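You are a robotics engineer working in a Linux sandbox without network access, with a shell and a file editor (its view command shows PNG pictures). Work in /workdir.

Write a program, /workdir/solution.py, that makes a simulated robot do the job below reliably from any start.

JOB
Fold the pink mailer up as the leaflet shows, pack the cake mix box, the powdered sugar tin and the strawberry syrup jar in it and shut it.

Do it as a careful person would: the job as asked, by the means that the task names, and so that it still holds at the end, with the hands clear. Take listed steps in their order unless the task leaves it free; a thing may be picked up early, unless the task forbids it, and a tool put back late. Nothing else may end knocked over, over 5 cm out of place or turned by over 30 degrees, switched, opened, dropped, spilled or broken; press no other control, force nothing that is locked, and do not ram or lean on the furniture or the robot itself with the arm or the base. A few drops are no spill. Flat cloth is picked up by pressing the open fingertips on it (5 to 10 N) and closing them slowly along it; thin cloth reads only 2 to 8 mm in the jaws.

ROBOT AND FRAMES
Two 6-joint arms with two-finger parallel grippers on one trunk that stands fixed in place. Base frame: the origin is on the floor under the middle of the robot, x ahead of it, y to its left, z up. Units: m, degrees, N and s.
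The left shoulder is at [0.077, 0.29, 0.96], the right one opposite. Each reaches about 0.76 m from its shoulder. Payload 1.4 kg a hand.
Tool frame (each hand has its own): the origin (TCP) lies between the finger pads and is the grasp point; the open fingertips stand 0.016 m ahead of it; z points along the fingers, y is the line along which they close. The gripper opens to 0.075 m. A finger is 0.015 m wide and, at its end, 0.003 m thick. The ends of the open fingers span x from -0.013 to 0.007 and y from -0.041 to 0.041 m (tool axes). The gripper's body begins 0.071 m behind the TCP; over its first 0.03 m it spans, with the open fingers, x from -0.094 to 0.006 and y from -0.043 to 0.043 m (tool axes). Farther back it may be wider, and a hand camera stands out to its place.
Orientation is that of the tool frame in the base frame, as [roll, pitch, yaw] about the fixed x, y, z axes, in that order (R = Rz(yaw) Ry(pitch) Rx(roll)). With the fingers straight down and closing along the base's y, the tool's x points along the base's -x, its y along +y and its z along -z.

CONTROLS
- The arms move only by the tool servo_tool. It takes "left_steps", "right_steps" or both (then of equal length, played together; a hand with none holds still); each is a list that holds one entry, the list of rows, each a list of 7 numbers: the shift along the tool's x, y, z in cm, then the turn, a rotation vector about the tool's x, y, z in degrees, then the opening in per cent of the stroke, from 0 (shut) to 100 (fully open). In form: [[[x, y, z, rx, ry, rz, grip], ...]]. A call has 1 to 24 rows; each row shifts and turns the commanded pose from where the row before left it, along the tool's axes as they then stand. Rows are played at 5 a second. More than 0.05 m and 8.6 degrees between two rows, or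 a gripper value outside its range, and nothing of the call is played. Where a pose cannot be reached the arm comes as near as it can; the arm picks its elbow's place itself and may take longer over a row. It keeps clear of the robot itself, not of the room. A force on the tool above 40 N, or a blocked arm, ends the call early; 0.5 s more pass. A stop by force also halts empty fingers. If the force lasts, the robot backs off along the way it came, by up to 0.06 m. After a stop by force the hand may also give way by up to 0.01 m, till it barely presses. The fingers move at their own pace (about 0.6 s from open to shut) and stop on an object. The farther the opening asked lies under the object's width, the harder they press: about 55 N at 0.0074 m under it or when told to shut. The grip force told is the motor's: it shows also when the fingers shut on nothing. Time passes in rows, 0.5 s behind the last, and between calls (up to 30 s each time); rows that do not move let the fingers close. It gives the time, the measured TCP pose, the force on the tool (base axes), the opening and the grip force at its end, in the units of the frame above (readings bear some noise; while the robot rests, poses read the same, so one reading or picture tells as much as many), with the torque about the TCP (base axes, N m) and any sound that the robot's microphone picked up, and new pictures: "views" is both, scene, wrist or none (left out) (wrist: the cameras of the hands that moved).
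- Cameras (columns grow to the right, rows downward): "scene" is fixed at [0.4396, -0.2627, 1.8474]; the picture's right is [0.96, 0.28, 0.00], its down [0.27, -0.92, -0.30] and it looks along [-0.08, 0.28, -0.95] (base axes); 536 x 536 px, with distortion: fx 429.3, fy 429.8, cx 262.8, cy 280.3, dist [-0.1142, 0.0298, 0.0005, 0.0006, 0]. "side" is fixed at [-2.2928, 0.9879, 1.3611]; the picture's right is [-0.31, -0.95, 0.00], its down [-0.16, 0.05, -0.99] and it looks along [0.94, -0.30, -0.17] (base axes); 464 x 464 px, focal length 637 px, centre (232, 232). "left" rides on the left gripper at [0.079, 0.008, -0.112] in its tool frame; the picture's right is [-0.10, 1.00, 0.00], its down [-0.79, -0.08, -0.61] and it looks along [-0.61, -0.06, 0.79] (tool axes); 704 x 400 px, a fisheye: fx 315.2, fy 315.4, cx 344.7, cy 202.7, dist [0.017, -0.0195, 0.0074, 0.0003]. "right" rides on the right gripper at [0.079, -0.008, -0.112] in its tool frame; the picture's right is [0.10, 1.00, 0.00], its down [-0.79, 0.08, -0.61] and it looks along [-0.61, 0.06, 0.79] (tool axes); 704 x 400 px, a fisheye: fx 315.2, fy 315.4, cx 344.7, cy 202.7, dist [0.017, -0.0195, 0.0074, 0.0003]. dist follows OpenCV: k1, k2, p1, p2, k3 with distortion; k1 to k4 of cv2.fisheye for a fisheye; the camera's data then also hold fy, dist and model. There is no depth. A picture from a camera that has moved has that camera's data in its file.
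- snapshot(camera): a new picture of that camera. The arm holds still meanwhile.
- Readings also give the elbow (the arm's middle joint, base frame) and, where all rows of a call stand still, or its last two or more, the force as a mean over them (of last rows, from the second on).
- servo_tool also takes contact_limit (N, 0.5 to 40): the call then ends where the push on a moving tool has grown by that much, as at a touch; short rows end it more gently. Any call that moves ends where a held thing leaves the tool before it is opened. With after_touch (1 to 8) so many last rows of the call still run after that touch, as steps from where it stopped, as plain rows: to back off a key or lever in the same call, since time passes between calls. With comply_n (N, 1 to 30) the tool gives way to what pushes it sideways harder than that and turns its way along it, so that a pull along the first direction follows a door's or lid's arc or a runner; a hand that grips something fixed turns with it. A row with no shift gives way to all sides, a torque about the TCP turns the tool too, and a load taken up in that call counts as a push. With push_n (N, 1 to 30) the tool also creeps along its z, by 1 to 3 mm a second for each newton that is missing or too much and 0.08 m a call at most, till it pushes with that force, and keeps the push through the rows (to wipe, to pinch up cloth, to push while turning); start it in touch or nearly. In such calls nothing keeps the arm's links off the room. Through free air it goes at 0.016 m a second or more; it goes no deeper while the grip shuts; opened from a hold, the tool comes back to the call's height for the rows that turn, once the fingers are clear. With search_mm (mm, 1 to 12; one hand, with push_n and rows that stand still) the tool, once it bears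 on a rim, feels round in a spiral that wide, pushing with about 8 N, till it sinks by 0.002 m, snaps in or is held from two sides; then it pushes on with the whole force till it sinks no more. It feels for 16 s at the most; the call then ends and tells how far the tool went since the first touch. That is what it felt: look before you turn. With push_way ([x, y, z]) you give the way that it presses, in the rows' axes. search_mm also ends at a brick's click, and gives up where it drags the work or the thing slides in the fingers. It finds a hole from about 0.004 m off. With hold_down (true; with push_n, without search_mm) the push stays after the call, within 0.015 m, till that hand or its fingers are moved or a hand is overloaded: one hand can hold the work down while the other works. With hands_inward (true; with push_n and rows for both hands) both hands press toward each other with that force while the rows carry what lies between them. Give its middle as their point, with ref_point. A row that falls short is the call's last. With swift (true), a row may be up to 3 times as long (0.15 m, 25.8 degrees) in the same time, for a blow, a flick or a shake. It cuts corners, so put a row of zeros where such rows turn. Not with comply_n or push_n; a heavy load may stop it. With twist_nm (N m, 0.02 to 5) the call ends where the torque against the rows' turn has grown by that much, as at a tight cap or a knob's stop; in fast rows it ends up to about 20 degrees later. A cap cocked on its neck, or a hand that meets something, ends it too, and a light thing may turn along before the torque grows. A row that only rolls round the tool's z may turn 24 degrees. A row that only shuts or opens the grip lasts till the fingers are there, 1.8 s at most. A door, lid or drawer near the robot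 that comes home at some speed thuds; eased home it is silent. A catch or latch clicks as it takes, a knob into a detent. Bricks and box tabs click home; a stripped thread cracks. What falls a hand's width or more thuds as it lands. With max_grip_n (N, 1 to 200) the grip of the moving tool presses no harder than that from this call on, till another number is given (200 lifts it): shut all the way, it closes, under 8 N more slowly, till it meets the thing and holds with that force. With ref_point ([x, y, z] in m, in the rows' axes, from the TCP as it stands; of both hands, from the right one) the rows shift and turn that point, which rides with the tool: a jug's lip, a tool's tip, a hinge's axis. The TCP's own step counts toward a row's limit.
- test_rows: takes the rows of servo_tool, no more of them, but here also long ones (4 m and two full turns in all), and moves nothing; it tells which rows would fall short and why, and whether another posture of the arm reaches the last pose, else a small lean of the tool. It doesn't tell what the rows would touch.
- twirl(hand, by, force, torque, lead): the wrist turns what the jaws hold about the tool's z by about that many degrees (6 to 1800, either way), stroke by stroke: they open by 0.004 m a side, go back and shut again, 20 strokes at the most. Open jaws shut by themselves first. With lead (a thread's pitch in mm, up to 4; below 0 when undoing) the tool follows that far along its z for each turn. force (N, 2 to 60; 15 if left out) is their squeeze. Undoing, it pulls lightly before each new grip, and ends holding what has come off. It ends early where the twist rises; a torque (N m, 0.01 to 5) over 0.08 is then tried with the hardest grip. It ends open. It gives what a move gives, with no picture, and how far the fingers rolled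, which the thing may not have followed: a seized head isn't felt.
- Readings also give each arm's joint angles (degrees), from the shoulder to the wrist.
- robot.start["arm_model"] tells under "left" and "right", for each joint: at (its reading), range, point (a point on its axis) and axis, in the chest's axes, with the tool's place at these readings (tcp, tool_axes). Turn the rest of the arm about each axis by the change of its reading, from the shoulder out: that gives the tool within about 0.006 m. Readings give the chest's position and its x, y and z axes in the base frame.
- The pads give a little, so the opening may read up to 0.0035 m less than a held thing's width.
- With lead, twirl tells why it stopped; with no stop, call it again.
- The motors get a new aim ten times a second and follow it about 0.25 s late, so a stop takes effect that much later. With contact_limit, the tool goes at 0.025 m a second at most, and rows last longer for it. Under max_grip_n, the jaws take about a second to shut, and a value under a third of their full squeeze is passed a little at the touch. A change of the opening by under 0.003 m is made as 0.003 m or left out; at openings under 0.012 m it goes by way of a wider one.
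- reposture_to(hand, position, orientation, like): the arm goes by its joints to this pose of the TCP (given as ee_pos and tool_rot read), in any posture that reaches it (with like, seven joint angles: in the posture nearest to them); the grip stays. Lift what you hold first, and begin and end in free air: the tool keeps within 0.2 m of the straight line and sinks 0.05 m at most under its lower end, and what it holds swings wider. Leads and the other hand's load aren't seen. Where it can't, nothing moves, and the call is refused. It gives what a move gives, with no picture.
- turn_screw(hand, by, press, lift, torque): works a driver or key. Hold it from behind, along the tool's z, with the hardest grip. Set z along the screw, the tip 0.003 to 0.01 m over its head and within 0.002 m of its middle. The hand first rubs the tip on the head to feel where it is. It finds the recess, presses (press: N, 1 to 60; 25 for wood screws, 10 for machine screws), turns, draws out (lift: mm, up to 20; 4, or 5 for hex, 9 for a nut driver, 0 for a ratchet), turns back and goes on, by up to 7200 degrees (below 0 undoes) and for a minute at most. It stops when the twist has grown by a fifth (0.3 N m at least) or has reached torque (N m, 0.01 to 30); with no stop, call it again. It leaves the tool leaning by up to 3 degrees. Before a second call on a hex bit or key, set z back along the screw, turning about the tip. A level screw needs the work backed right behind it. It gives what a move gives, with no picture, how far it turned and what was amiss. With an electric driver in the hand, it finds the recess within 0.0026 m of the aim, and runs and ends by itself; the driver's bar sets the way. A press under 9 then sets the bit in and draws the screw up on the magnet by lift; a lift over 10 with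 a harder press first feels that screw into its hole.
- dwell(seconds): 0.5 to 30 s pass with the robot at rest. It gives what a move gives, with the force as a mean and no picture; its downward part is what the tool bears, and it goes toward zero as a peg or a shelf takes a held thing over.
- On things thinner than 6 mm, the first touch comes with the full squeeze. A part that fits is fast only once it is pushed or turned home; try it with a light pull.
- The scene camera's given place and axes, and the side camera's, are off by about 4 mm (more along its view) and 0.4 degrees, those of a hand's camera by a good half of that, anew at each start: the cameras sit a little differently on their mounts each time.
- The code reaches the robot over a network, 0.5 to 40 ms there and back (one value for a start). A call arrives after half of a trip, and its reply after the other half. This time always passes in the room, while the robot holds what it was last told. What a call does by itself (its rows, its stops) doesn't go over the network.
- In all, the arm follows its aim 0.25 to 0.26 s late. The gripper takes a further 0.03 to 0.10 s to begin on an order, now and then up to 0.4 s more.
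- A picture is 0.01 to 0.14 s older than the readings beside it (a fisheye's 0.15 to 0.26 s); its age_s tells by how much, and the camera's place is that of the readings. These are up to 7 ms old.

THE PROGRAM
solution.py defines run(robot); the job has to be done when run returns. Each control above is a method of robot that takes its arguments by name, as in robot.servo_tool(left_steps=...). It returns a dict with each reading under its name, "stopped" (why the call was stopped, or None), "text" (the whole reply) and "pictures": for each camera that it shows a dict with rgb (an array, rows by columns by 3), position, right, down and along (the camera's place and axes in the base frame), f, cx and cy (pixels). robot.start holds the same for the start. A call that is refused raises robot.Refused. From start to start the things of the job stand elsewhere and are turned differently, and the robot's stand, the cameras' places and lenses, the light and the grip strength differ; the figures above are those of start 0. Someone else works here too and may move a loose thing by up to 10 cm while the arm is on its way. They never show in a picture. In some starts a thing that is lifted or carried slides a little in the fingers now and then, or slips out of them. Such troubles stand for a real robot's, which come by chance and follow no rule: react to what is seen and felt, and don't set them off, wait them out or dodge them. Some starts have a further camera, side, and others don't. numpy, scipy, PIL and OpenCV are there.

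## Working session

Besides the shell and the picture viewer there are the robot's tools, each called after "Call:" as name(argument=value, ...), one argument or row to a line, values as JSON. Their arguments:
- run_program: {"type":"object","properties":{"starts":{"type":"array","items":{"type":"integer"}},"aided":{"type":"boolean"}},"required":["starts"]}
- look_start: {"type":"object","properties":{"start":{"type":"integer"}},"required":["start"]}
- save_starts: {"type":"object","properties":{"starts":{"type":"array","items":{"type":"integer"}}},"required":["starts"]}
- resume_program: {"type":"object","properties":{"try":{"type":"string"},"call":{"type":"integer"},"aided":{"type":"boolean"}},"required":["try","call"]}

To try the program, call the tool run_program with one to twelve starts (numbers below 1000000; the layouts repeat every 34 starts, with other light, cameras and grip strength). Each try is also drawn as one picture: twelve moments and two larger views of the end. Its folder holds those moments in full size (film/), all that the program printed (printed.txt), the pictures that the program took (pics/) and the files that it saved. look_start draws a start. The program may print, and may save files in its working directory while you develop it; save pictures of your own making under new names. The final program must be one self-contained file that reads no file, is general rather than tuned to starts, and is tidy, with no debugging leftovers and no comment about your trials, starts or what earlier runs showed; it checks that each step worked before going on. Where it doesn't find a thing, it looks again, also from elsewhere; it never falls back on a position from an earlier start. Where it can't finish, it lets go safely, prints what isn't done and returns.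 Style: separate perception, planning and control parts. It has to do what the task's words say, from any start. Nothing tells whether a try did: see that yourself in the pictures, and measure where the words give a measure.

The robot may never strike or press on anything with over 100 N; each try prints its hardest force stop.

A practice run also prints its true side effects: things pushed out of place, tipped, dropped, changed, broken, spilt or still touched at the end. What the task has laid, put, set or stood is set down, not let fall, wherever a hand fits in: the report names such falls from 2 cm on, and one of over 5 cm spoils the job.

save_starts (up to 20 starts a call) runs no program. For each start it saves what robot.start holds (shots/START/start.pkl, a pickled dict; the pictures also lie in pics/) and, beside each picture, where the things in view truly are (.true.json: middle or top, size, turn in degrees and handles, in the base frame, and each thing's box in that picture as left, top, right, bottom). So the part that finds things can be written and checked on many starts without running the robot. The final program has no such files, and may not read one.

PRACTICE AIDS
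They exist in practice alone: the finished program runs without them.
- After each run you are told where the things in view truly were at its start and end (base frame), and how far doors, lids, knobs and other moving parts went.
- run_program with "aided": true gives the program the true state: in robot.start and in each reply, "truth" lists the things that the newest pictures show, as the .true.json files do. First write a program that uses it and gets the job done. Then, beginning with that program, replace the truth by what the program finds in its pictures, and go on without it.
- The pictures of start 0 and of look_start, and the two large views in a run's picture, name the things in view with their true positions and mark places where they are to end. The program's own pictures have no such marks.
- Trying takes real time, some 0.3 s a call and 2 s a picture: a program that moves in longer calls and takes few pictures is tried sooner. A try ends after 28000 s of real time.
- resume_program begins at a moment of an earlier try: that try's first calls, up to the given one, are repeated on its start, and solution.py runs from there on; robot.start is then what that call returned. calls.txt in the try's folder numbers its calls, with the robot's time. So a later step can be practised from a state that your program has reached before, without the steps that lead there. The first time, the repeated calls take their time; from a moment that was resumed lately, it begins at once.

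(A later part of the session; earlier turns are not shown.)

```bash
cd /workdir && cat src/j_moves.py
```

```text
# ---------------------------------------------------------------------------------------------
# Control: the moves
# ---------------------------------------------------------------------------------------------

class Hands:
    """Makes the planned moves, each after a look from right above its place."""

    def __init__(self, rig):
        self.rig, self.arms, self.move = rig, rig.arms, rig.move
        self.planner = Planner(rig.arms)
        self.eyes = Eyes(rig, self.planner)

    @property
    def mailer(self):
        return self.planner.mailer

    def go(self, goals, **options):
        """Takes the hands to their goals through free air, by another route if the first one is barred."""
        for attempt in range(4):
            try:
                self.move(self.planner.route(goals, attempt), step=40, hold=2, **options)
                break
            except Barred:
                if attempt == 3:
                    raise
        for hand in goals:
            self.rig.realign(hand)

    def reach(self, paths):
        """Goes to the first waypoints, with an idle hand out of the way of them all."""
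        goals = {hand: ways[0] for hand, ways in paths.items()}
        for hand, ways in paths.items():
            other = self.arms[OTHER[hand]]
            if other.hand not in (*paths, self.planner.keeper) and arms_gap(self.planner.rate(hand, ways)[1], [Stance(other, other.goal)]) < 3:
                goals[other.hand] = PARKED[other.hand]
        self.go(goals)

    def watch(self, target, **wish):
        """Pictures of the place at `target`, taken with the hands that are free."""
        paths = viewing_plan(self.planner, target, **wish).ways(self.mailer)
        return self.look(paths) if paths else []

    def glance(self, target, swing, pitch, far):
        """A picture of the place at `target`, taken with the hand that is best placed."""
        paths = self.planner.best([o for hand in HANDS for o in viewing_options(hand, target, swing, pitch, 0, far)]).ways(self.mailer)
        return self.look(paths) if paths else []

    def look(self, paths):
        """Pictures from the paths' first waypoints, or from as near to them as the hands get."""
        try:
            self.reach(paths)
        except Barred:
            self.move({hand: [self.arms[hand].goal] for hand in paths}, hold=2)
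        return [self.eyes.view(hand) for hand in paths]

    def survey(self, *loose):
        """Looks at the mailer, from other sides if need be. The `loose` creases may stand at any angle."""
        for swing, pitch, far in ((0, 8, 340), (25, 20, 400), (-25, 0, 400), (0, 15, 470)):
            views = self.watch(apply(self.mailer.pose, (0, 15, 25)), swing=swing, pitch=pitch, far=far)
            if views and self.eyes.follow(views, loose):
                return views
        raise Trouble('the mailer is not to be seen')

    def approach(self, planning, *args):
        """Plans a move, goes to where it begins and looks from there. Gives each hand's waypoints as they then are due."""
        for attempt in range(4):
            plan = planning(self.planner, *args)
            if not plan.options:
                raise Trouble('the hands do not reach there')
            planned = plan.ways(self.mailer)
            self.note('%s%s %.2f' % (planning.__name__[:-5], ''.join(h[0].upper() for h in planned), plan.value), *[w[1] for w in planned.values()])  # dev
            self.reach(planned)
            seen = self.eyes.follow([self.eyes.view(hand) for hand in planned])
            due = plan.ways(self.mailer)
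            if not seen and attempt == 0:
                self.survey()
            elif all(max(np.divide(apart(a.pose, b.pose), (15, 8))) < 1 for hand in due for a, b in zip(planned[hand], due[hand])):
                return due
        raise Trouble('the mailer does not stay in its place')

    def let_go(self, hand):
        """Takes the force off, opens the jaws a little and draws them back till they are clear."""
        arm = self.arms[hand]
        if self.planner.keeper == hand:
            self.planner.keeper = None
        self.move({hand: [Way(arm.pose(), arm.goal.width)]})
        self.rig.grip(hand, min(OPEN, max(arm.width + 12, 28)))
        here = arm.goal
        ends = [here.moved(here.pose, z=-back).moved(np.eye(4), z=up) for back, up in ((40, 0), (60, 0), (80, 0), (25, 45), (60, 30), (0, 70))]
        end = max(ends, key=lambda w: self.planner.rate(hand, [replace(w, room=20)])[0])
        self.move({hand: [here.moved(here.pose, z=-20), end]}, step=20)

    def withdraw(self, hands=None):
        """Frees the hands that are near things; without `hands`, all but one that keeps hold of the mailer."""
        for hand in hands or [h for h in HANDS if h != self.planner.keeper]:
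            arm = self.arms[hand]
            if arm.holding or Stance(arm, Way(arm.pose(), arm.width)).clearance(self.mailer, self.planner.blocks, (), 20) < 1:
                try:
                    self.let_go(hand)
                except Stopped:
                    pass
        self.eyes.pushed(8, 3, 2)

    def slide(self, paths, press):
        """Presses shut fingertips on a flat thing and takes it along. The arms are soft, so they pull as hard as friction asks."""
        level = np.eye(4)
        self.move({hand: [ways[1].moved(level, z=8)] for hand, ways in paths.items()})
        self.rig.settle(list(paths), 4, 2)
        self.move({hand: [ways[1].moved(level), ways[1].pressing(level, (0, 0, -press))] for hand, ways in paths.items()}, step=10)
        pulled = {}
        for hand, ways in paths.items():
            along = apply(ways[-2].pose, tip()) - apply(ways[1].pose, tip())
            pulled[hand] = [w.pressing(level, 0.5 * press * along / max(np.linalg.norm(along), 15) - (0, 0, press)) for w in ways[2:-1]]
        self.move(pulled, step=10, hold=1)
        self.note('slid', level, *paths, truth=1)  # dev
        ends = {hand: ways[-2].moved(level, *-self.arms[hand].miss()[:2]) for hand, ways in paths.items()}
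        self.move({hand: [w.pressing(level, (0, 0, -press)), w, w.moved(level, z=45)] for hand, w in ends.items()}, step=15)

    def drag(self, target):
        """Slides the mailer with both hands. It slips a little under them, so they aim beyond the target."""
        self.slide(self.approach(drag_plan, blend(self.mailer.pose, target, 1.12)), DRAG_PRESS)
        self.eyes.pushed(10, 4, 0.5, target)

    def hover(self, plan, block):
        """Goes to where a one-handed move on a thing begins, and looks whether it still stands there. Gives the hand and its waypoints."""
        if not plan.options:
            raise Trouble(f'the hands do not reach the {block.name}')
        (hand, planned), = plan.ways(self.mailer).items()
        self.note('%s %s %.2f' % (plan.options[0].make.__name__[:-5] + hand[0].upper(), block.name, plan.value), planned[1], planned[-1])  # dev
        self.reach({hand: planned})
        if self.eyes.find(block, [self.eyes.view(hand)], 15, 8) <= SURE and block.name != 'board':
            raise Trouble(f'the {block.name} is no longer in its place')
        return hand, plan.ways(self.mailer)[hand]

    def shove(self, by):
        """Shifts the board, with all that stands on it."""
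        hand, ways = self.hover(shove_plan(self.planner, by), self.planner.block('board'))
        self.slide({hand: ways}, BOARD_PRESS)
        for block in riders(self.planner):
            block.pose = shift(*by) @ block.pose

    def nudge(self, good, plan):
        """Turns the cake box with a push."""
        hand, (over, start, end) = self.hover(plan, good)
        self.move({hand: [start.moved(good.pose, z=20)]}, hold=1)
        self.rig.settle([hand], 3)
        self.move({hand: [start, end]}, step=8, hold=1)
        self.move({hand: [blend_ways(end, start, 0.3).moved(good.pose), over]}, step=20)

    def carry(self, target):
        """Slides the mailer by a rolled side."""
        hand = self.planner.keeper
        if not hand:
            (hand, ways), = self.approach(carry_plan, target).items()
            self.move({hand: [ways[1]]}, hold=1)
            self.rig.settle([hand], 2)
            self.rig.grip(hand, 0)
        arm, M = self.arms[hand], self.mailer.pose
        grasp = inverse(M) @ arm.pose()
        self.move({hand: [Way(blend(M, target, t) @ shift(z=1) @ grasp) for t in np.linspace(0, 1, 5)] + [Way(target @ grasp)]}, step=12, hold=1)
        self.eyes.pushed(5, 3, 0.5, arm.pose() @ inverse(grasp))
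        if not self.planner.keeper:
            self.let_go(hand)

    def pinch_lift(self, name):
        """Takes a flat panel from crease to edge and tips it up, so that its edge stays off the table.
        The hand bears toward the crease, so that the outer tip slides and the inner one does not."""
        (hand, ways), = self.approach(pinch_lift_plan, name).items()
        press, bias, squeeze = {'back ear': (16, 4, 10), 'inner': (20, 5, 12), 'front': (24, 6, 13)}[kind(name)]
        arm, down, E, top = self.arms[hand], ways[1], self.mailer.crease(name), ways[-1].angles[name]
        self.move({hand: [down.moved(E, z=9)]})
        self.rig.settle([hand])
        self.note('above', E, hand)  # dev
        inner = np.sign(down.at[1])
        self.move({hand: [down, down.pressing(E, (0, 0, -0.6 * press), tip(8 * inner)),
                          down.pressing(E, (0, bias, -press), tip(inner * down.width / 3))]}, step=6)
        held = self.rig.grip(hand, 0, squeeze)
        self.note('shut', E, hand)  # dev
        pivot = E @ shift(*apply(inverse(E) @ arm.pose(), tip(inner * held / 2))[:2], CARD)

        def rolled(angle, force):
            pose = pivot @ frame(rx(-angle)) @ inverse(pivot) @ down.pose
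            return Way(pose).pressing(E, (0, bias * (force / press) ** 3, -force), tip(inner * (held / 2 + 8)))

        reached = 0
        for angles in ((5, 16), np.linspace(25, top, 3)):
            if arm.width > PANELS[name].length - 14:
                self.move({hand: [rolled(a, np.interp(a, [20, 60], [press, 0.6 * press])) for a in angles]}, step=14, hold=2 * (reached > 0))
                reached = angles[-1]
        self.note('top %d' % reached, E, hand)  # dev
        self.move({hand: [rolled(0.45 * reached, 0.5 * press), rolled(0.4 * reached, 0)]}, step=20)
        width = min(OPEN, max(held + 8, 20))
        self.rig.grip(hand, width)
        self.move({hand: [replace(rolled(0.3 * reached, 0), width=width).moved(E, z=60)]}, step=20)
        self.eyes.expect({name: max(0.45 * (reached - 12), 0)}, 8)

    def scoop(self, name, crush=0):
        """Folds a lifted panel well past upright while the other hand holds the blank down."""
        (hand, ways), (other, holding) = self.approach(scoop_plan, name).items()
        E, hold, press, last = self.mailer.crease(name), holding[2], -holding[1].force[2], ways[-1].angles[name]
        self.move({hand: [ways[1].moved(E, z=8)], other: [hold.moved(E, z=9)]})
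        self.rig.settle([hand], 2)
        self.rig.settle([other], 4, 2)
        self.note('above', E, hand, other)  # dev
        self.move({hand: [ways[1]], other: [hold, holding[1]]}, step=8)
        self.move({hand: [ways[1].moved(E, y=7), ways[2]]}, step=8)
        self.move({hand: ways[3:], other: [replace(hold, force=np.r_[-0.6 * w.force[:2], -press]) for w in ways[3:]]}, step=12, hold=4)
        self.note('fold', E, hand, other, truth=1)  # dev
        back = [replace(w.moved(E), width=48) for w in ways[:1:-1] if w.angles[name] > 86]
        back = {hand: back + [back[-1].moved(E, y=-6, z=55)]}
        if crush:
            self.move({hand: [ways[-1].pressing(E, (0, 1.5, -9))]})
            self.move({other: [hold, holding[0]]}, step=20)
            self.overfold(hand, crush)
            self.move(back, step=20)
        else:
            self.move({**back, other: [hold.pressing(E, (0, 0, -8))]}, step=25)
            self.move({other: [hold, holding[0]]}, step=20)
        self.eyes.expect({name: 87 if crush else 0.59 * (last - 12)}, 6)

    def overfold(self, hand, force):
        """The other hand joins the one that has folded the front wall, and each presses it down with this force."""
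        E, pressed, other = self.mailer.crease('front'), self.arms[hand].goal, OTHER[hand]
        self.eyes.expect({'front': 138}, 6)
        plan = overfold_plan(self.planner.supposing(keeper=hand), -np.sign(apply(inverse(E), pressed.pose[:3, 3])[0]))
        if not plan.options:
            raise Trouble('the second hand does not reach the front wall')
        over, touch, down = plan.ways(self.mailer)[other]
        self.go({other: over})
        self.move({other: [touch.moved(E, z=8)]})
        self.rig.settle([other], 2)
        for part in (0.5, 1):
            self.move({other: [blend_ways(touch, down, part * force / 28).pressing(E, (0, 0, -part * force))],
                       hand: [pressed.moved(E, y=0.2 * part * force, z=-0.4 * part * force).pressing(E, (0, 0, -part * force))]}, step=8, hold=int(4 * part))
        self.note('crush %d' % force, E, hand, other, truth=1)  # dev
        self.move({other: [touch, over.moved(E, y=-6, z=15)], hand: [pressed]}, step=20)
        self.go({other: PARKED[other]})
        self.eyes.expect({('front ear', side): -20 for side in SIDES}, 10)

    def front_ear(self, side):
        """Sweeps a front ear round while the other hand holds the front wall."""
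        (hand, ways), (other, holding) = self.approach(front_ear_plan, side).items()
        M, name = self.mailer.pose, ('front ear', side)
        self.move({hand: [ways[1]], other: [holding[1]]})
        self.rig.settle([other], 2)
        if self.rig.grip(other, 0, 30) < 1.2:
            raise Trouble('the jaws missed the front wall')
        self.move({other: [replace(holding[1], width=0).pressing(M, (0, 0, -6))]})
        self.move({hand: ways[2:-1]}, step=15, hold=4)
        self.note('sweep', M, hand, other, truth=1)  # dev
        self.move({hand: [w.moved(M) for w in ways[-3:-7:-1]] + [ways[-6].moved(M, z=55)]}, step=25)
        self.move({other: [replace(holding[1], width=0)]})
        self.rig.grip(other, 50)
        self.move({other: [holding[0]]}, step=20)
        self.eyes.expect({name: 0.59 * (ways[-2].angles[name] - 12)}, 6)

    def crank(self):
        """Raises the back wall by its ear, and keeps hold of it."""
        (hand, ways), = self.approach(crank_plan, crank_advance(self.planner)).items()
        M, arm = self.mailer.pose, self.arms[hand]
        self.move({hand: [ways[1]]})
        self.rig.settle([hand], 2)
        if self.rig.grip(hand, 0, hold=1) < 1.2:
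            raise Trouble('the jaws missed the back ear')
        self.note('gripped', M, hand)  # dev
        rise, press = ([replace(w, width=0) for w in part] for part in (ways[2:-5], ways[-5:]))
        self.move({hand: rise}, step=14)
        self.note('cranked', M, hand, truth=1)  # dev
        drift = shift(*(apply(arm.pose(), tip()) - apply(arm.goal.pose, tip()))[:2])
        press = [replace(w, pose=drift @ w.pose) for w in press]
        self.move({hand: [press[0].pressing(M, (0, -1, -6))]})
        self.rig.grip(hand, 0, 9, hold=2)
        for w in press[1:]:
            self.move({hand: [w]}, step=5, hold=2)
        self.move({hand: [press[-1]]}, hold=3)
        self.note('stop', M, hand, truth=1)  # dev
        self.rig.grip(hand, 0, hold=2)
        self.planner.keeper = hand
        self.eyes.pushed(10, 4, 1, drift @ press[-1].carry @ M)
        self.eyes.expect(press[-1].angles, 5)

    def tilt_back(self, angle):
        """Turns the hand that holds a back ear till the back wall stands at this angle."""
        hand, M = self.planner.keeper, self.mailer.pose
        pose = M @ about(rx(angle - self.mailer.angle('back')), (0, 66.5, CARD / 2)) @ inverse(M) @ self.arms[hand].pose()
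        self.move({hand: [Way(pose).pressing(M, (0, 0, -8), apply(inverse(pose) @ M, (apply(inverse(M), pose[:3, 3])[0], 25, 0)))]}, step=6)
        self.eyes.pushed(3, 1)
        self.eyes.expect({'back': angle}, 4)

    def back_ear(self, side, last):
        """Bends a back ear that stands out too far inward again."""
        (hand, ways), = self.approach(back_ear_plan, side, last).items()
        M = self.mailer.pose
        self.move({hand: ways[1:]}, step=12, hold=2)
        self.note('bent', M, hand, truth=1)  # dev
        self.move({hand: [w.moved(M) for w in ways[:2:-1]] + [ways[3].moved(M, y=-30, z=50)]}, step=20)
        self.eyes.expect({('back ear', side): 86}, 6)

    def roll(self, side):
        """Rolls a side over its ears while the other hand holds the mailer down."""
        (hand, ways), = self.approach(roll_plan, side).items()
        M, holder = self.mailer.pose, self.planner.keeper
        self.move({hand: [ways[1]]})
        self.rig.settle([hand], 2)
        hold = self.arms[holder].goal
        hold = replace(hold, at=apply(inverse(hold.pose) @ M, (-side * 85, 20, 0)))

        def holding(w):
            return {holder: [replace(hold, force=np.r_[-0.5 * w.force[:2], -14])]}

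        self.move({hand: ways[2:5], **holding(ways[4])}, step=8, max_grip_n=200)
        self.eyes.expect({('outer', side): 60, ('inner', side): 60}, 25)
        self.rig.steer(hand, ways[5:-2], holding, step=8)
        lowered = ways[-3].moved(M, z=ways[-2].pose[2, 3] - ways[-3].pose[2, 3])
        self.move({hand: [lowered, ways[-2]], holder: [hold.pressing(M, (0, 0, -8))]}, step=4, hold=3)
        self.note('closed', M, hand, holder, truth=1)  # dev
        self.seat(hand, side)

    def reseat(self, side):
        """Goes astride a side that is rolled but not locked, and seats it."""
        (hand, ways), = self.approach(seat_plan, side).items()
        self.move({hand: [ways[1]]}, step=10, hold=1, contact_limit=12)
        self.seat(hand, side)

    def seat(self, hand, side):
        """Feels where a rolled side stands, pushes its tabs out over their slots, and presses on its rim till both click."""
        arm, clicks = self.arms[hand], self.rig.clicks
        if abs(arm.miss()[2]) > 12 or not 6 < self.rig.grip(hand, 0, 35) < 12:
            raise Trouble('the side is not between the jaws')
        off = apply(inverse(self.mailer.pose) @ arm.pose(), tip())[0] - side * 104.5
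        self.eyes.pushed(5, 2, 1, self.mailer.pose @ shift(off))
        self.eyes.expect({('outer', side): 90, ('rim', side): 70, ('inner', side): 108}, 4)
        self.rig.grip(hand, 15)
        for cant, force in ((8, 27), (10, 29), (6.5, 30), (12, 31), (9, 33)):
            rest, *ways = [astride(self.mailer, side, height, 15, n, part * cant)
                           for height, n, part in ((17, 0, 0), (15, 5, 0.7), (14, 10, 1), (14, 20, 1), (15, force, 0.8))]
            self.move({hand: [rest]}, step=5)
            try:
                self.move({hand: ways}, step=5, hold=1)
            except Barred:
                pass
            self.note('pressed', self.mailer.pose, hand, truth=2)  # dev
            self.move({hand: [ways[0], rest]})
            if self.rig.clicks - clicks >= 2:
                break
        self.move({hand: [astride(self.mailer, side, 25, 30)]})

    def take_over(self, side):
        """A hand takes hold of a rolled side, and the other one lets go."""
        hand, holder = HANDS[side > 0], self.planner.keeper
        if apart(self.arms[hand].pose(), astride(self.mailer, side, 25, 13).pose)[0] > 15:
            self.move({hand: self.approach(seat_plan, side)[hand][1:]}, step=10)
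        self.move({hand: [astride(self.mailer, side, 25, 13)]})
        if self.rig.grip(hand, 0) < 5:
            raise Trouble('the jaws missed the side')
        if holder:
            self.let_go(holder)
        self.planner.keeper = hand

    def transfer(self, good, plan):
        """Carries a good as planned."""
        hand, (over, take, *planned) = self.hover(plan, good)
        arm, level = self.arms[hand], np.eye(4)
        self.move({hand: [blend_ways(over, take, 0.5), take.moved(level, z=12)]}, hold=1)
        self.rig.settle([hand], 3)
        self.move({hand: [take]}, step=6, hold=1)
        self.rig.settle([hand], 2)
        held = self.rig.grip(hand, 0, 14)
        self.note('taken', good.pose, hand)  # dev
        if abs(held - good.size[0]) > 8:
            raise Trouble(f'the jaws missed the {good.name}')
        slip, grasp = inverse(take.pose) @ arm.pose(), inverse(take.pose) @ good.pose

        def due():
            return [replace(w, pose=w.pose @ slip, width=held) for w in plan.ways(self.mailer)[hand][2:]]

        self.planner.blocks.remove(good)
        try:
            arm.weight = WEIGHT[good.name]
            self.move({hand: [replace(take.moved(level, z=45), width=held)]}, carrying=True)
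            arm.load = apply(inverse(take.pose), good.corners())
            self.go({hand: due()[0]}, carrying=True)
            self.eyes.follow([self.eyes.view(hand)])
            above, lower, put = due()
            self.move({hand: [lower]}, hold=1, carrying=True)
            self.rig.settle([hand], 2)
            self.move({hand: [put.moved(level, z=5)]}, step=8, hold=1, carrying=True)
            self.rig.settle([hand], 2)
            self.move({hand: [put.moved(level, z=-1)]}, step=3, hold=1, carrying=True)
            self.note('put', self.mailer.pose, hand)  # dev
        finally:
            good.pose = self.resting(arm.pose() @ inverse(slip) @ grasp)
            self.planner.blocks.append(good)
        self.rig.grip(hand, planned[-1].width)
        self.move({hand: [replace(w, width=arm.goal.width) for w in (lower, above)]})

    def resting(self, pose):
        """The pose of a good once it stands on what is under it."""
        board, place = self.planner.block('board'), pose[:3, 3]
        height = (board.size[2] if outside(apply(inverse(board.pose), place), board.edges) < 0 else
                  CARD if outside(apply(inverse(self.mailer.pose), place), EDGES[0]) < 0 else 0)
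        return poses_of([place_of(pose)], TABLE + height)[0]

    def wing(self, side):
        """Folds a wing flat onto the lid, so that it springs back no farther than upright."""
        (hand, ways), (other, holding) = self.approach(wing_plan, side).items()
        M = self.mailer.pose
        self.move({hand: [ways[1]], other: [holding[1]]}, hold=1)
        self.rig.settle([other], 2)
        self.rig.grip(other, 0, 30)
        hold = self.arms[other].goal
        self.move({hand: ways[2:-1], other: [replace(hold, force=np.r_[-0.5 * w.force[:2], -10]) for w in ways[2:-1]]}, step=12, hold=3)
        self.note('sweep', M, hand, other, truth=1)  # dev
        self.move({hand: [w.moved(M) for w in ways[-3:-6:-1]] + ways[-1:]}, step=20)
        self.move({other: [hold]})
        self.rig.grip(other, holding[0].width)
        self.move({other: [holding[0]]}, step=20)
        self.eyes.expect({('wing', side): 90}, 6)
        self.eyes.expect({'lid': self.mailer.angle('lid')}, 4)

    def shut(self):
        """Bends the flap, swings the lid down and tucks the flap in behind the front wall."""
        plan = lid_plan(self.planner)
        if not plan.options:
            raise Trouble('the hands do not reach the flap')
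        (other, turning), = self.approach(lambda _: Plan(plan.value, plan.options[:1])).items()
        hand, ways, M = OTHER[other], plan.options[1].ways(self.mailer), self.mailer.pose
        self.move({other: [turning[1]]}, hold=1)
        self.rig.settle([other], 2)
        if self.rig.grip(other, 0) < 1.2:
            raise Trouble('the jaws missed the flap')
        self.move({other: turning[2:-2]}, step=15, hold=2)
        self.note('twist', M, other, truth=1)  # dev
        self.eyes.expect(turning[-3].angles, 5)
        self.go({hand: ways[0]})
        self.move({hand: [ways[1]]}, hold=1, max_grip_n=200)
        self.rig.settle([hand], 2)
        self.move({hand: [ways[2]], other: [turning[-3].moved(M)]}, step=6, hold=1)
        self.rig.grip(other, turning[-2].width)
        self.move({other: turning[-1:]}, step=20)
        self.note('alone', M, hand, other, truth=1)  # dev
        self.go({other: PARKED[other]})
        for part in [ways[3:5], ways[5:7], ways[7:9]] + [[w] for w in ways[9:-1] + [ways[-2].pressing(M, (0, 0, -15))]]:
            self.move({hand: part}, step=8, hold=1)
            self.note('tuck', M, hand, truth=1)  # dev
        self.move({hand: [ways[-2].moved(M), ways[-1]]})
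        self.eyes.expect({'lid': 90, 'flap': 90}, 3)
```

```bash
cd /workdir && cat src/i_control.py; cat tools/sum tools/log
```

```text
# ---------------------------------------------------------------------------------------------
# Control
# ---------------------------------------------------------------------------------------------

STIFFNESS = np.array([80, 80, 80, 10, 10, 10.]) * 1000      # N mm for each radian
BACKLASH = np.radians([.2, .12, .07, .08, .15, .04])
FRICTION = np.radians([.39, .5, .4, .85, .72, .8])
SAG = np.radians([0, -.15, -.2, 0, 0, 0])
MAX_ROWS, ROW = 24, (49, 8.5)


class Stopped(Trouble):
    """A move ended before its last row."""


class Barred(Stopped):
    """A move was ended before a row that the arms could not have followed."""


def read_pose(reply, hand):
    R = Rotation.from_euler('xyz', reply[hand + '_tool_rot'], degrees=True).as_matrix()
    return frame(R, np.array(reply[hand + '_ee_pos']) * 1000)


class Arm:
    """One arm: its readings, what it was last told, and the errors between readings and truth."""

    def __init__(self, hand, reply):
        self.hand = hand
        self.errors = np.zeros(15)          # joint offsets, shift of the base, shift and turn of the camera
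        self.command = read_pose(reply, hand)
        self.sense = np.zeros(6)            # the way in which each joint last moved
        self.trim = np.zeros(6)
        self.holding = False                # while it is, the jaws are told to shut
        self.load = np.zeros((0, 3))        # points on what it carries, in the tool frame
        self.weight = 0.0
        self.astray = False                 # whether the robot's command may differ from `command`
        self.read(reply)
        self.goal = Way(self.pose(), self.width)

    @property
    def offsets(self):
        return self.errors[:6]

    @property
    def base_error(self):
        return self.errors[6:9]

    def read(self, reply):
        self.q = joints_for(self.hand, read_pose(reply, self.hand))[0]
        self.force = np.array(reply[self.hand + '_force'])
        self.width = reply[self.hand + '_gripper_width'] * 1000
        lag = joints_for(self.hand, self.command)[0] - self.q
        self.slack = BACKLASH * np.clip(1.5 * lag / self.friction(self.q), -1, 1)

    def pose_at(self, q, errors=None):
        errors = self.errors if errors is None else errors
        return shift(*errors[6:9]) @ forward(self.hand, q + errors[:6])

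    def pose(self):
        """Where the tool truly is."""
        return self.pose_at(self.q - self.slack)

    def recalibrate(self, errors):
        """Takes on a new estimate of the errors; the arm's goal stays where it truly is."""
        q = self.joints(self.goal.pose)[0]
        self.errors = errors.copy()
        self.goal = replace(self.goal, pose=self.pose_at(q))

    def joints(self, pose):
        """The readings at which the tool truly has this pose, and their room to the limits."""
        q, room = joints_for(self.hand, shift(*-self.base_error) @ pose)
        q = q - self.offsets
        return q, min(room + 3, room_of(q))

    def friction(self, q, torques=0.0):
        """How far each joint trails its command; that grows with the load that it bears."""
        return FRICTION + 0.13 * np.abs(weight_torques(self.hand, q) - torques) / STIFFNESS

    def torques(self, q, w):
        """What the joints must add to press as the waypoint asks and to bear the load."""
        force = w.force + (0, 0, self.weight)
        return jacobian(self.hand, q + self.offsets).T @ np.r_[force, np.cross(w.pose[:3, :3] @ w.at, w.force)]

    def aim(self, w):
        """The command that leads to a waypoint, led on by the joints' friction and by the force to be applied."""
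        q = self.joints(w.pose)[0]
        sense = np.clip(self.sense + (q - self.joints(self.goal.pose)[0]) / np.radians(.15), -1, 1)
        self.trim[sense * self.sense <= 0] = 0
        self.sense, self.goal = sense, w
        torques = self.torques(q, w)
        lead = sense * (self.friction(q, torques) + BACKLASH) + SAG + self.trim + torques / STIFFNESS
        return forward(self.hand, np.clip(q + lead, LOW, HIGH))

    def rows(self, target, count):
        """So many rows that take the command to the target."""
        opening = 0 if self.holding else np.clip(self.goal.width / OPEN * 100, 0, 100)
        poses = [blend(self.command, target, t) for t in np.linspace(0, 1, count + 1)]
        steps = [inverse(a) @ b for a, b in zip(poses, poses[1:])]
        self.command = target
        return [[round(float(v), 5) for v in (*step[:3, 3] / 10, *turn_vector(step[:3, :3]), opening)] for step in steps]

    def miss(self):
        """By how much the goal's working point is missed."""
        return apply(self.goal.pose, self.goal.at) - apply(self.pose(), self.goal.at)

    def force_for(self, miss):
        """The force that would make up for a miss of the working point."""
        J = jacobian(self.hand, self.q)
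        J = J[:3] + np.cross(J[3:].T, self.goal.pose[:3, :3] @ self.goal.at).T
        return np.linalg.solve(J / STIFFNESS @ J.T, miss)

    def lean_into_error(self):
        """Sets the lead of each joint that stands off its goal so that the next row takes it there."""
        error = self.joints(self.goal.pose)[0] - (self.q - self.slack)
        off = np.abs(error) > np.radians([.12, .12, .15, .25, .25, .4])
        short = off & (error * self.sense > 0.9 * np.abs(error))
        self.trim[short] += np.clip(0.8 * error[short], -.015, .015)
        self.trim[off & ~short] = 0
        self.sense[off] = np.sign(error[off])

    def memory(self):
        return self.command, self.goal, self.sense.copy(), self.trim.copy()

    def recall(self, memory):
        self.command, self.goal, self.sense, self.trim = memory

    def restart(self, command):
        """Goes on from where the arm is, after a move that was not played to its end."""
        self.command, self.sense, self.trim = command, np.zeros(6), np.zeros(6)
        self.goal = Way(self.pose(), self.goal.width)


def blend_ways(a, b, t):
    return replace(b, pose=blend(a.pose, b.pose, t), width=a.width + (b.width - a.width) * t,
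                   force=a.force + (b.force - a.force) * t, at=a.at + (b.at - a.at) * t)


class Rig:
    """Moves the arms along waypoints."""

    def __init__(self, robot):
        self.robot = robot
        self.reply = robot.start
        self.arms = {hand: Arm(hand, self.reply) for hand in HANDS}
        self.clicks = 0

    def move(self, paths, step=15, hold=0, carrying=False, **options):
        """Plays paths (hand -> waypoints) together, in rows of `step` mm, then `hold` rows at rest.
        Rows that the arms could not follow are never sent: the move ends before them."""
        ways = {hand: w + w[-1:] * hold for hand, w in self._divide(paths, step).items()}
        done, count, barred = 0, len(next(iter(ways.values()))), False
        while done < count:
            before = {hand: self.arms[hand].memory() for hand in ways}
            steps, served = self._rows(ways, done, count)
            short = re.findall(r'row (\d+)', self.robot.test_rows(**steps)['text'])
            if short:
                for hand, memory in before.items():
                    self.arms[hand].recall(memory)
                count, barred = served[min(map(int, short)) - 1] - 1, True
                continue
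            try:
                self._take(self.robot.servo_tool(**steps, **options), paths)
                done = served[-1] + 1
            except self.robot.Refused as refusal:
                for hand, memory in before.items():
                    self.arms[hand].recall(memory)
                raise Barred(str(refusal)) from refusal
            except Stopped as stop:
                # Card that springs off a finger is told like a lost load.
                let_go = re.search(r'row (\d+).*left the tool', str(stop))
                if carrying or not let_go:
                    raise
                done = served[np.clip(int(let_go[1]) - 1, 0, len(served) - 1)]
        if barred:
            raise Barred('a pose is out of reach')

    def _rows(self, ways, first, count):
        """The rows of one call from waypoint `first` on, and the waypoint that each row serves."""
        rows, served = {hand: [] for hand in ways}, []
        for k in range(first, count):
            if len(served) > MAX_ROWS - 4:
                break
            aims = {hand: self.arms[hand].aim(path[k]) for hand, path in ways.items()}
            parts = int(max(max(np.divide(apart(self.arms[hand].command, aim), ROW)) for hand, aim in aims.items())) + 1
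            for hand, aim in aims.items():
                rows[hand] += self.arms[hand].rows(aim, parts)
            served += [k] * parts
        return {hand + '_steps': [r] for hand, r in rows.items()}, served

    def steer(self, hand, ways, beside=lambda w: {}, most=3.0, astray=20, **options):
        """Takes a hand that works against card through the waypoints one by one, and makes up by up to
        `most` N for what it misses. `beside` gives the other hand's path for each waypoint."""
        arm, extra = self.arms[hand], np.zeros(3)
        for w in ways:
            w = replace(w, force=w.force + extra)
            self.move({hand: [w], **beside(w)}, **options)
            if np.linalg.norm(arm.miss()) > astray:
                raise Trouble('a hand is caught on something')
            extra = np.clip(extra + 0.6 * arm.force_for(arm.miss()), -most, most)
            self.trace(hand, extra)  # dev

    def _divide(self, paths, step):
        paths = {hand: [self.arms[hand].goal] + list(ways) for hand, ways in paths.items()}
        count = max(map(len, paths.values()))
        paths = {hand: ways + ways[-1:] * (count - len(ways)) for hand, ways in paths.items()}
        progress = [0]
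        for k in range(count - 1):
            spans = [(*apart(w[k].pose, w[k + 1].pose), np.linalg.norm(w[k].force - w[k + 1].force)) for w in paths.values()]
            progress.append(progress[-1] + max((np.array(spans) / (step, min(0.3 * step, 6.5), 3)).max(), 1e-3))
        marks = np.linspace(0, progress[-1], int(np.ceil(progress[-1])) + 1)[1:]
        places = [(min(int(p), count - 2), p) for p in np.interp(marks, progress, range(count))]
        return {hand: [blend_ways(w[k], w[k + 1], p - k) for k, p in places] for hand, w in paths.items()}

    def _take(self, reply, hands):
        self.reply = reply
        self.clicks += sum(line.count('click') for line in reply['text'].splitlines() if line.startswith('heard'))
        for arm in self.arms.values():
            arm.read(reply)
        if reply['stopped'] or 'short' in reply['text']:
            for hand in hands:
                self.arms[hand].restart(read_pose(reply, hand))
                self.arms[hand].astray |= 'short' in reply['text']
            raise Stopped(reply['stopped'] or 'a pose could not be reached')

    def realign(self, hand):
        """In free air, tells an arm its command outright, if a row that fell short has left it in doubt."""
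        arm = self.arms[hand]
        if arm.astray:
            try:
                turned = Rotation.from_matrix(arm.command[:3, :3]).as_euler('xyz', degrees=True)
                reply = self.robot.reposture_to(hand=hand, position=(arm.command[:3, 3] / 1000).tolist(), orientation=turned.tolist())
            except self.robot.Refused:
                return
            arm.astray = False
            self._take(reply, [hand])

    def picture(self, hand):
        return self.robot.snapshot(camera=hand)['pictures'][hand]

    def settle(self, hands, within=1.5, tries=3):
        """Works off what friction leaves between the hands and their goals."""
        for _ in range(tries):
            off = [hand for hand in hands if np.linalg.norm(self.arms[hand].miss()) > within]
            if not off:
                return
            for hand in off:
                self.arms[hand].lean_into_error()
            self.move({hand: [self.arms[hand].goal] for hand in off}, hold=1)

    def grip(self, hand, width, force=200, hold=0):
        """Sets the jaws and leaves the arm as it is; gives the width that they reach. They open only on an arm that does not press."""
        arm = self.arms[hand]
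        if width and arm.holding and arm.goal.force.any():
            self.move({hand: [arm.goal.moved(arm.goal.pose)]})
        arm.holding, arm.goal = width == 0, replace(arm.goal, width=width)
        arm.load, arm.weight = np.zeros((0, 3)), 0.0
        self.move({hand: [arm.goal]}, hold=hold, max_grip_n=force)
        for _ in range(3):
            if self.reply[hand + '_grip_force'] > 0.5 * min(force, 40) or abs(arm.width - width) < 2.5:
                break
            self.move({hand: [arm.goal]}, hold=1)
        if arm.holding:
            arm.goal = replace(arm.goal, width=arm.width)
        return arm.width
#!/bin/bash
# sum RUN : short summary of each start of a run
for d in /workdir/runs/$1_*; do echo "### $(basename $d)"; grep -E "^==|^!!|broke|Stopped|END|FAILED|Error|stay where" $d/log.txt | grep -v "left the tool" | sed -E 's/^== ([0-9]+) .* t=([0-9]+) call.*/\1@\2/; s/; the commanded pose.*//; s/\(the readings are from after the stop\)//; s/the force on the tool passed its limit at/F/' | grep -v "broke off: stopped" | awk '/^[0-9]+@/{printf "%s ",$0;next}{print substr($0,1,130)}'; done
#!/bin/bash
cat $(ls -d /workdir/runs/* | tail -1)/log.txt
```

Call:
run_program(
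  starts=[9,23,24,0,15,30,3,12,17,28],
  aided=true,
)

```text
start 9: the program ran to its end; ended at 883 s after 861 calls; force stops 0; side effects: none; picture: runs/083_start9/film.png
truly, at the start (base frame, m): pink mailer middle [0.295, 0.187, 0.741], turned -71.0 degrees; cake mix box middle [0.608, -0.085, 0.766], turned 146.0 degrees; pink mailer inside top [0.299, 0.188, 0.743], turned -71.0 degrees; powdered sugar tin middle [0.674, -0.022, 0.766], turned 131.0 degrees; strawberry syrup jar middle [0.7, 0.062, 0.773], turned 143.0 degrees; pink mailer back wall middle [0.392, 0.22, 0.741], turned to -0.0 degrees (shut 90.0, open 0.0); pink mailer left outer wall middle [0.248, 0.324, 0.741], turned to 0.0 degrees (shut 90.0, open 0.0); pink mailer left back ear middle [0.347, 0.347, 0.741], turned to 0.0 degrees (shut 90.0, open 0.0); pink mailer front wall middle [0.198, 0.153, 0.741], turned to 0.0 degrees (shut 90.0, open 0.0); pink mailer left wall top middle [0.235, 0.361, 0.741], turned to 0.0 degrees (shut 90.0, open 0.0); pink mailer lid middle [0.488, 0.253, 0.741], turned to 0.0 degrees (shut 90.0, open 0.0); pink mailer left front ear middle [0.155, 0.281, 0.741], turned to -0.0 degrees (shut 90.0, open 0.0); pink mailer right back ear middle [0.435, 0.092, 0.741], turned to 0.0 degrees (shut 90.0, open 0.0); pink mailer right outer wall middle [0.342, 0.05, 0.741], turned to 0.0 degrees (shut 90.0, open 0.0); pink mailer left lid wing middle [0.448, 0.371, 0.741], turned to 0.0 degrees (shut 90.0, open 0.0); pink mailer left inner wall middle [0.222, 0.399, 0.741], turned to 0.0 degrees (shut 90.0, open 0.0)
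truly, at the end (base frame, m): pink mailer middle [0.381, 0.138, 0.742], turned -84.0 degrees; cake mix box middle [0.636, -0.109, 0.766], turned 141.0 degrees; pink mailer inside top [0.385, 0.138, 0.743], turned -84.0 degrees; powdered sugar tin middle [0.695, -0.045, 0.766], turned 130.0 degrees; strawberry syrup jar middle [0.722, 0.039, 0.773], turned 142.0 degrees; pink mailer left inner wall middle [0.358, 0.359, 0.753], turned to 17.6 degrees (shut 90.0, open 0.0); pink mailer left front ear middle [0.331, 0.237, 0.779], turned to 92.3 degrees (shut 90.0, open 0.0); pink mailer left wall top middle [0.362, 0.322, 0.742], turned to 0.1 degrees (shut 90.0, open 0.0); pink mailer left outer wall middle [0.366, 0.282, 0.742], turned to 0.0 degrees (shut 90.0, open 0.0); pink mailer left back ear middle [0.445, 0.261, 0.785], turned to 68.6 degrees (shut 90.0, open 0.0); pink mailer front wall middle [0.312, 0.131, 0.778], turned to 85.3 degrees (shut 90.0, open 0.0); pink mailer left lid wing middle [0.543, 0.28, 0.827], turned to -1.3 degrees (shut 90.0, open 0.0); mailer leaflet middle [0.599, 0.526, 0.873], turned -38.0 degrees; pink mailer back wall middle [0.475, 0.148, 0.764], turned to 38.5 degrees (shut 90.0, open 0.0); pink mailer lid middle [0.555, 0.156, 0.827], turned to -0.3 degrees (shut 90.0, open 0.0); pink mailer right front ear middle [0.352, 0.031, 0.779], turned to 92.5 degrees (shut 90.0, open 0.0)
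truly, parts that move: pink mailer back wall turns from 90 (shut) to 0 (open) degrees: -0 at the start, -0.3 to 92 on the way, 38.5 at the end; pink mailer left outer wall turns from 90 (shut) to 0 (open) degrees: 0 at the start, 0 to 3.5 on the way, 0 at the end; pink mailer left back ear turns from 90 (shut) to 0 (open) degrees: 0 at the start, 0 to 165.5 on the way, 68.6 at the end; pink mailer front wall turns from 90 (shut) to 0 (open) degrees: 0 at the start, 0 to 144.1 on the way, 85.3 at the end; pink mailer left wall top turns from 90 (shut) to 0 (open) degrees: 0 at the start, -1.6 to 1.2 on the way, 0.1 at the end; pink mailer lid turns from 90 (shut) to 0 (open) degrees: 0 at the start, -0.6 to 0 on the way, -0.3 at the end; pink mailer left front ear turns from 90 (shut) to 0 (open) degrees: -0 at the start, -13.3 to 172 on the way, 92.3 at the end; pink mailer right back ear turns from 90 (shut) to 0 (open) degrees: 0 at the start, 0 to 166.6 on the way, 89.5 at the end

start 23: the program ran to its end; ended at 749 s after 838 calls; force stops 0; side effects: kit board was pushed out of place; kit syrup is still touched; picture: runs/083_start23/film.png
truly, at the start (base frame, m): pink mailer middle [0.419, 0.13, 0.741], turned -23.0 degrees; cake mix box middle [0.644, -0.18, 0.766], turned 62.0 degrees; pink mailer inside top [0.421, 0.133, 0.743], turned -23.0 degrees; powdered sugar tin middle [0.714, -0.239, 0.766], turned 47.0 degrees; strawberry syrup jar middle [0.8, -0.256, 0.773], turned 59.0 degrees; pink mailer left front ear middle [0.255, 0.089, 0.741], turned to -0.0 degrees (shut 90.0, open 0.0); pink mailer front wall middle [0.379, 0.035, 0.741], turned to 0.0 degrees (shut 90.0, open 0.0); pink mailer left outer wall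 middle [0.286, 0.186, 0.741], turned to 0.0 degrees (shut 90.0, open 0.0); pink mailer left wall top middle [0.249, 0.202, 0.741], turned to 0.0 degrees (shut 90.0, open 0.0); pink mailer left inner wall middle [0.213, 0.217, 0.741], turned to 0.0 degrees (shut 90.0, open 0.0); pink mailer left back ear middle [0.335, 0.276, 0.741], turned to 0.0 degrees (shut 90.0, open 0.0); pink mailer back wall middle [0.46, 0.225, 0.741], turned to -0.0 degrees (shut 90.0, open 0.0); pink mailer right front ear middle [0.504, -0.017, 0.741], turned to -0.0 degrees (shut 90.0, open 0.0); pink mailer right outer wall middle [0.553, 0.073, 0.741], turned to 0.0 degrees (shut 90.0, open 0.0); pink mailer right wall top middle [0.589, 0.057, 0.741], turned to 0.0 degrees (shut 90.0, open 0.0); pink mailer right back ear middle [0.583, 0.17, 0.741], turned to 0.0 degrees (shut 90.0, open 0.0)
truly, at the end (base frame, m): pink mailer middle [0.385, 0.103, 0.741], turned -87.0 degrees; cake mix box middle [0.392, 0.137, 0.757], turned 5.0 degrees; pink mailer inside top [0.389, 0.103, 0.743], turned -87.0 degrees; powdered sugar tin middle [0.425, 0.074, 0.757], turned 52.0 degrees; strawberry syrup jar middle [0.692, -0.263, 0.774], turned 60.0 degrees; small goods board middle [0.607, -0.233, 0.746], turned 60.0 degrees; pink mailer tuck flap middle [0.456, 0.107, 0.977], turned to 0.0 degrees (shut 90.0, open 0.0); pink mailer left wall top middle [0.38, 0.208, 0.814], turned to 93.3 degrees (shut 90.0, open 0.0); pink mailer left lid wing middle [0.447, 0.231, 0.88], turned to 0.0 degrees (shut 90.0, open 0.0); pink mailer lid middle [0.454, 0.107, 0.879], turned to -0.3 degrees (shut 90.0, open 0.0); pink mailer left front ear middle [0.343, 0.206, 0.777], turned to 89.6 degrees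 (shut 90.0, open 0.0); pink mailer front wall middle [0.319, 0.099, 0.778], turned to 89.2 degrees (shut 90.0, open 0.0); pink mailer left inner wall middle [0.38, 0.204, 0.778], turned to 86.2 degrees (shut 90.0, open 0.0); pink mailer left outer wall middle [0.379, 0.211, 0.778], turned to 89.6 degrees (shut 90.0, open 0.0); pink mailer left back ear middle [0.416, 0.21, 0.777], turned to 89.6 degrees (shut 90.0, open 0.0); pink mailer right wall top middle [0.391, -0.002, 0.815], turned to 79.8 degrees (shut 90.0, open 0.0)
truly, parts that move: pink mailer left front ear turns from 90 (shut) to 0 (open) degrees: -0 at the start, -29.3 to 171.9 on the way, 89.6 at the end; pink mailer front wall turns from 90 (shut) to 0 (open) degrees: 0 at the start, 0 to 150.1 on the way, 89.2 at the end; pink mailer left outer wall turns from 90 (shut) to 0 (open) degrees: 0 at the start, -0.2 to 90.4 on the way, 89.6 at the end; pink mailer left wall top turns from 90 (shut) to 0 (open) degrees: 0 at the start, -4.1 to 94.2 on the way, 93.3 at the end; pink mailer left inner wall turns from 90 (shut) to 0 (open) degrees: 0 at the start, 0 to 108.2 on the way, 86.2 at the end; pink mailer left back ear turns from 90 (shut) to 0 (open) degrees: 0 at the start, 0 to 169.9 on the way, 89.6 at the end; pink mailer back wall turns from 90 (shut) to 0 (open) degrees: -0 at the start, -0.1 to 91.9 on the way, 89.1 at the end; pink mailer right front ear turns from 90 (shut) to 0 (open) degrees: -0 at the start, -29.3 to 171.9 on the way, 89.6 at the end

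start 24: the program ran to its end; ended at 600 s after 674 calls; force stops 0; side effects: none; picture: runs/083_start24/film.png
truly, at the start (base frame, m): pink mailer middle [0.32, 0.041, 0.741], turned -39.0 degrees; cake mix box middle [0.758, -0.232, 0.766], turned -103.0 degrees; pink mailer inside top [0.322, 0.044, 0.743], turned -39.0 degrees; powdered sugar tin middle [0.676, -0.193, 0.766], turned -118.0 degrees; strawberry syrup jar middle [0.588, -0.2, 0.773], turned -106.0 degrees; pink mailer front wall middle [0.255, -0.039, 0.741], turned to 0.0 degrees (shut 90.0, open 0.0); pink mailer left outer wall middle [0.207, 0.132, 0.741], turned to 0.0 degrees (shut 90.0, open 0.0); pink mailer left front ear middle [0.151, 0.047, 0.741], turned to -0.0 degrees (shut 90.0, open 0.0); pink mailer right front ear middle [0.361, -0.123, 0.741], turned to -0.0 degrees (shut 90.0, open 0.0); pink mailer back wall middle [0.385, 0.121, 0.741], turned to -0.0 degrees (shut 90.0, open 0.0); pink mailer left wall top middle [0.176, 0.157, 0.741], turned to 0.0 degrees (shut 90.0, open 0.0); pink mailer left back ear middle [0.279, 0.205, 0.741], turned to 0.0 degrees (shut 90.0, open 0.0); pink mailer left inner wall middle [0.146, 0.182, 0.741], turned to 0.0 degrees (shut 90.0, open 0.0); pink mailer right outer wall middle [0.432, -0.05, 0.741], turned to 0.0 degrees (shut 90.0, open 0.0); pink mailer right inner wall middle [0.494, -0.1, 0.741], turned to 0.0 degrees (shut 90.0, open 0.0); pink mailer right wall top middle [0.463, -0.075, 0.741], turned to 0.0 degrees (shut 90.0, open 0.0)
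truly, at the end (base frame, m): pink mailer middle [0.431, 0.094, 0.771], turned -69.0 degrees; cake mix box middle [0.758, -0.232, 0.766], turned -103.0 degrees; pink mailer inside top [0.435, 0.096, 0.771], turned -69.0 degrees; powdered sugar tin middle [0.676, -0.193, 0.766], turned -118.0 degrees; strawberry syrup jar middle [0.588, -0.2, 0.773], turned -106.0 degrees; pink mailer left inner wall middle [0.355, 0.303, 0.782], turned to 19.0 degrees (shut 90.0, open 0.0); pink mailer left wall top middle [0.364, 0.266, 0.771], turned to 0.0 degrees (shut 90.0, open 0.0); pink mailer left front ear middle [0.378, 0.185, 0.818], turned to 91.2 degrees (shut 90.0, open 0.0); pink mailer left outer wall middle [0.378, 0.229, 0.771], turned to -0.0 degrees (shut 90.0, open 0.0); pink mailer left back ear middle [0.471, 0.235, 0.777], turned to 67.0 degrees (shut 90.0, open 0.0); dish towel middle [0.094, 0.657, 0.769], its own corners [[0.218, 0.674, 0.741], [0.069, 0.629, 0.741], [-0.003, 0.54, 0.747], [0.17, 0.721, 0.786]], 16% lying open; pink mailer front wall middle [0.392, 0.078, 0.832], turned to 91.7 degrees (shut 90.0, open 0.0); pink mailer left lid wing middle [0.568, 0.281, 0.771], turned to -0.9 degrees (shut 90.0, open 0.0); mailer leaflet middle [0.632, 0.444, 0.873], turned -44.0 degrees
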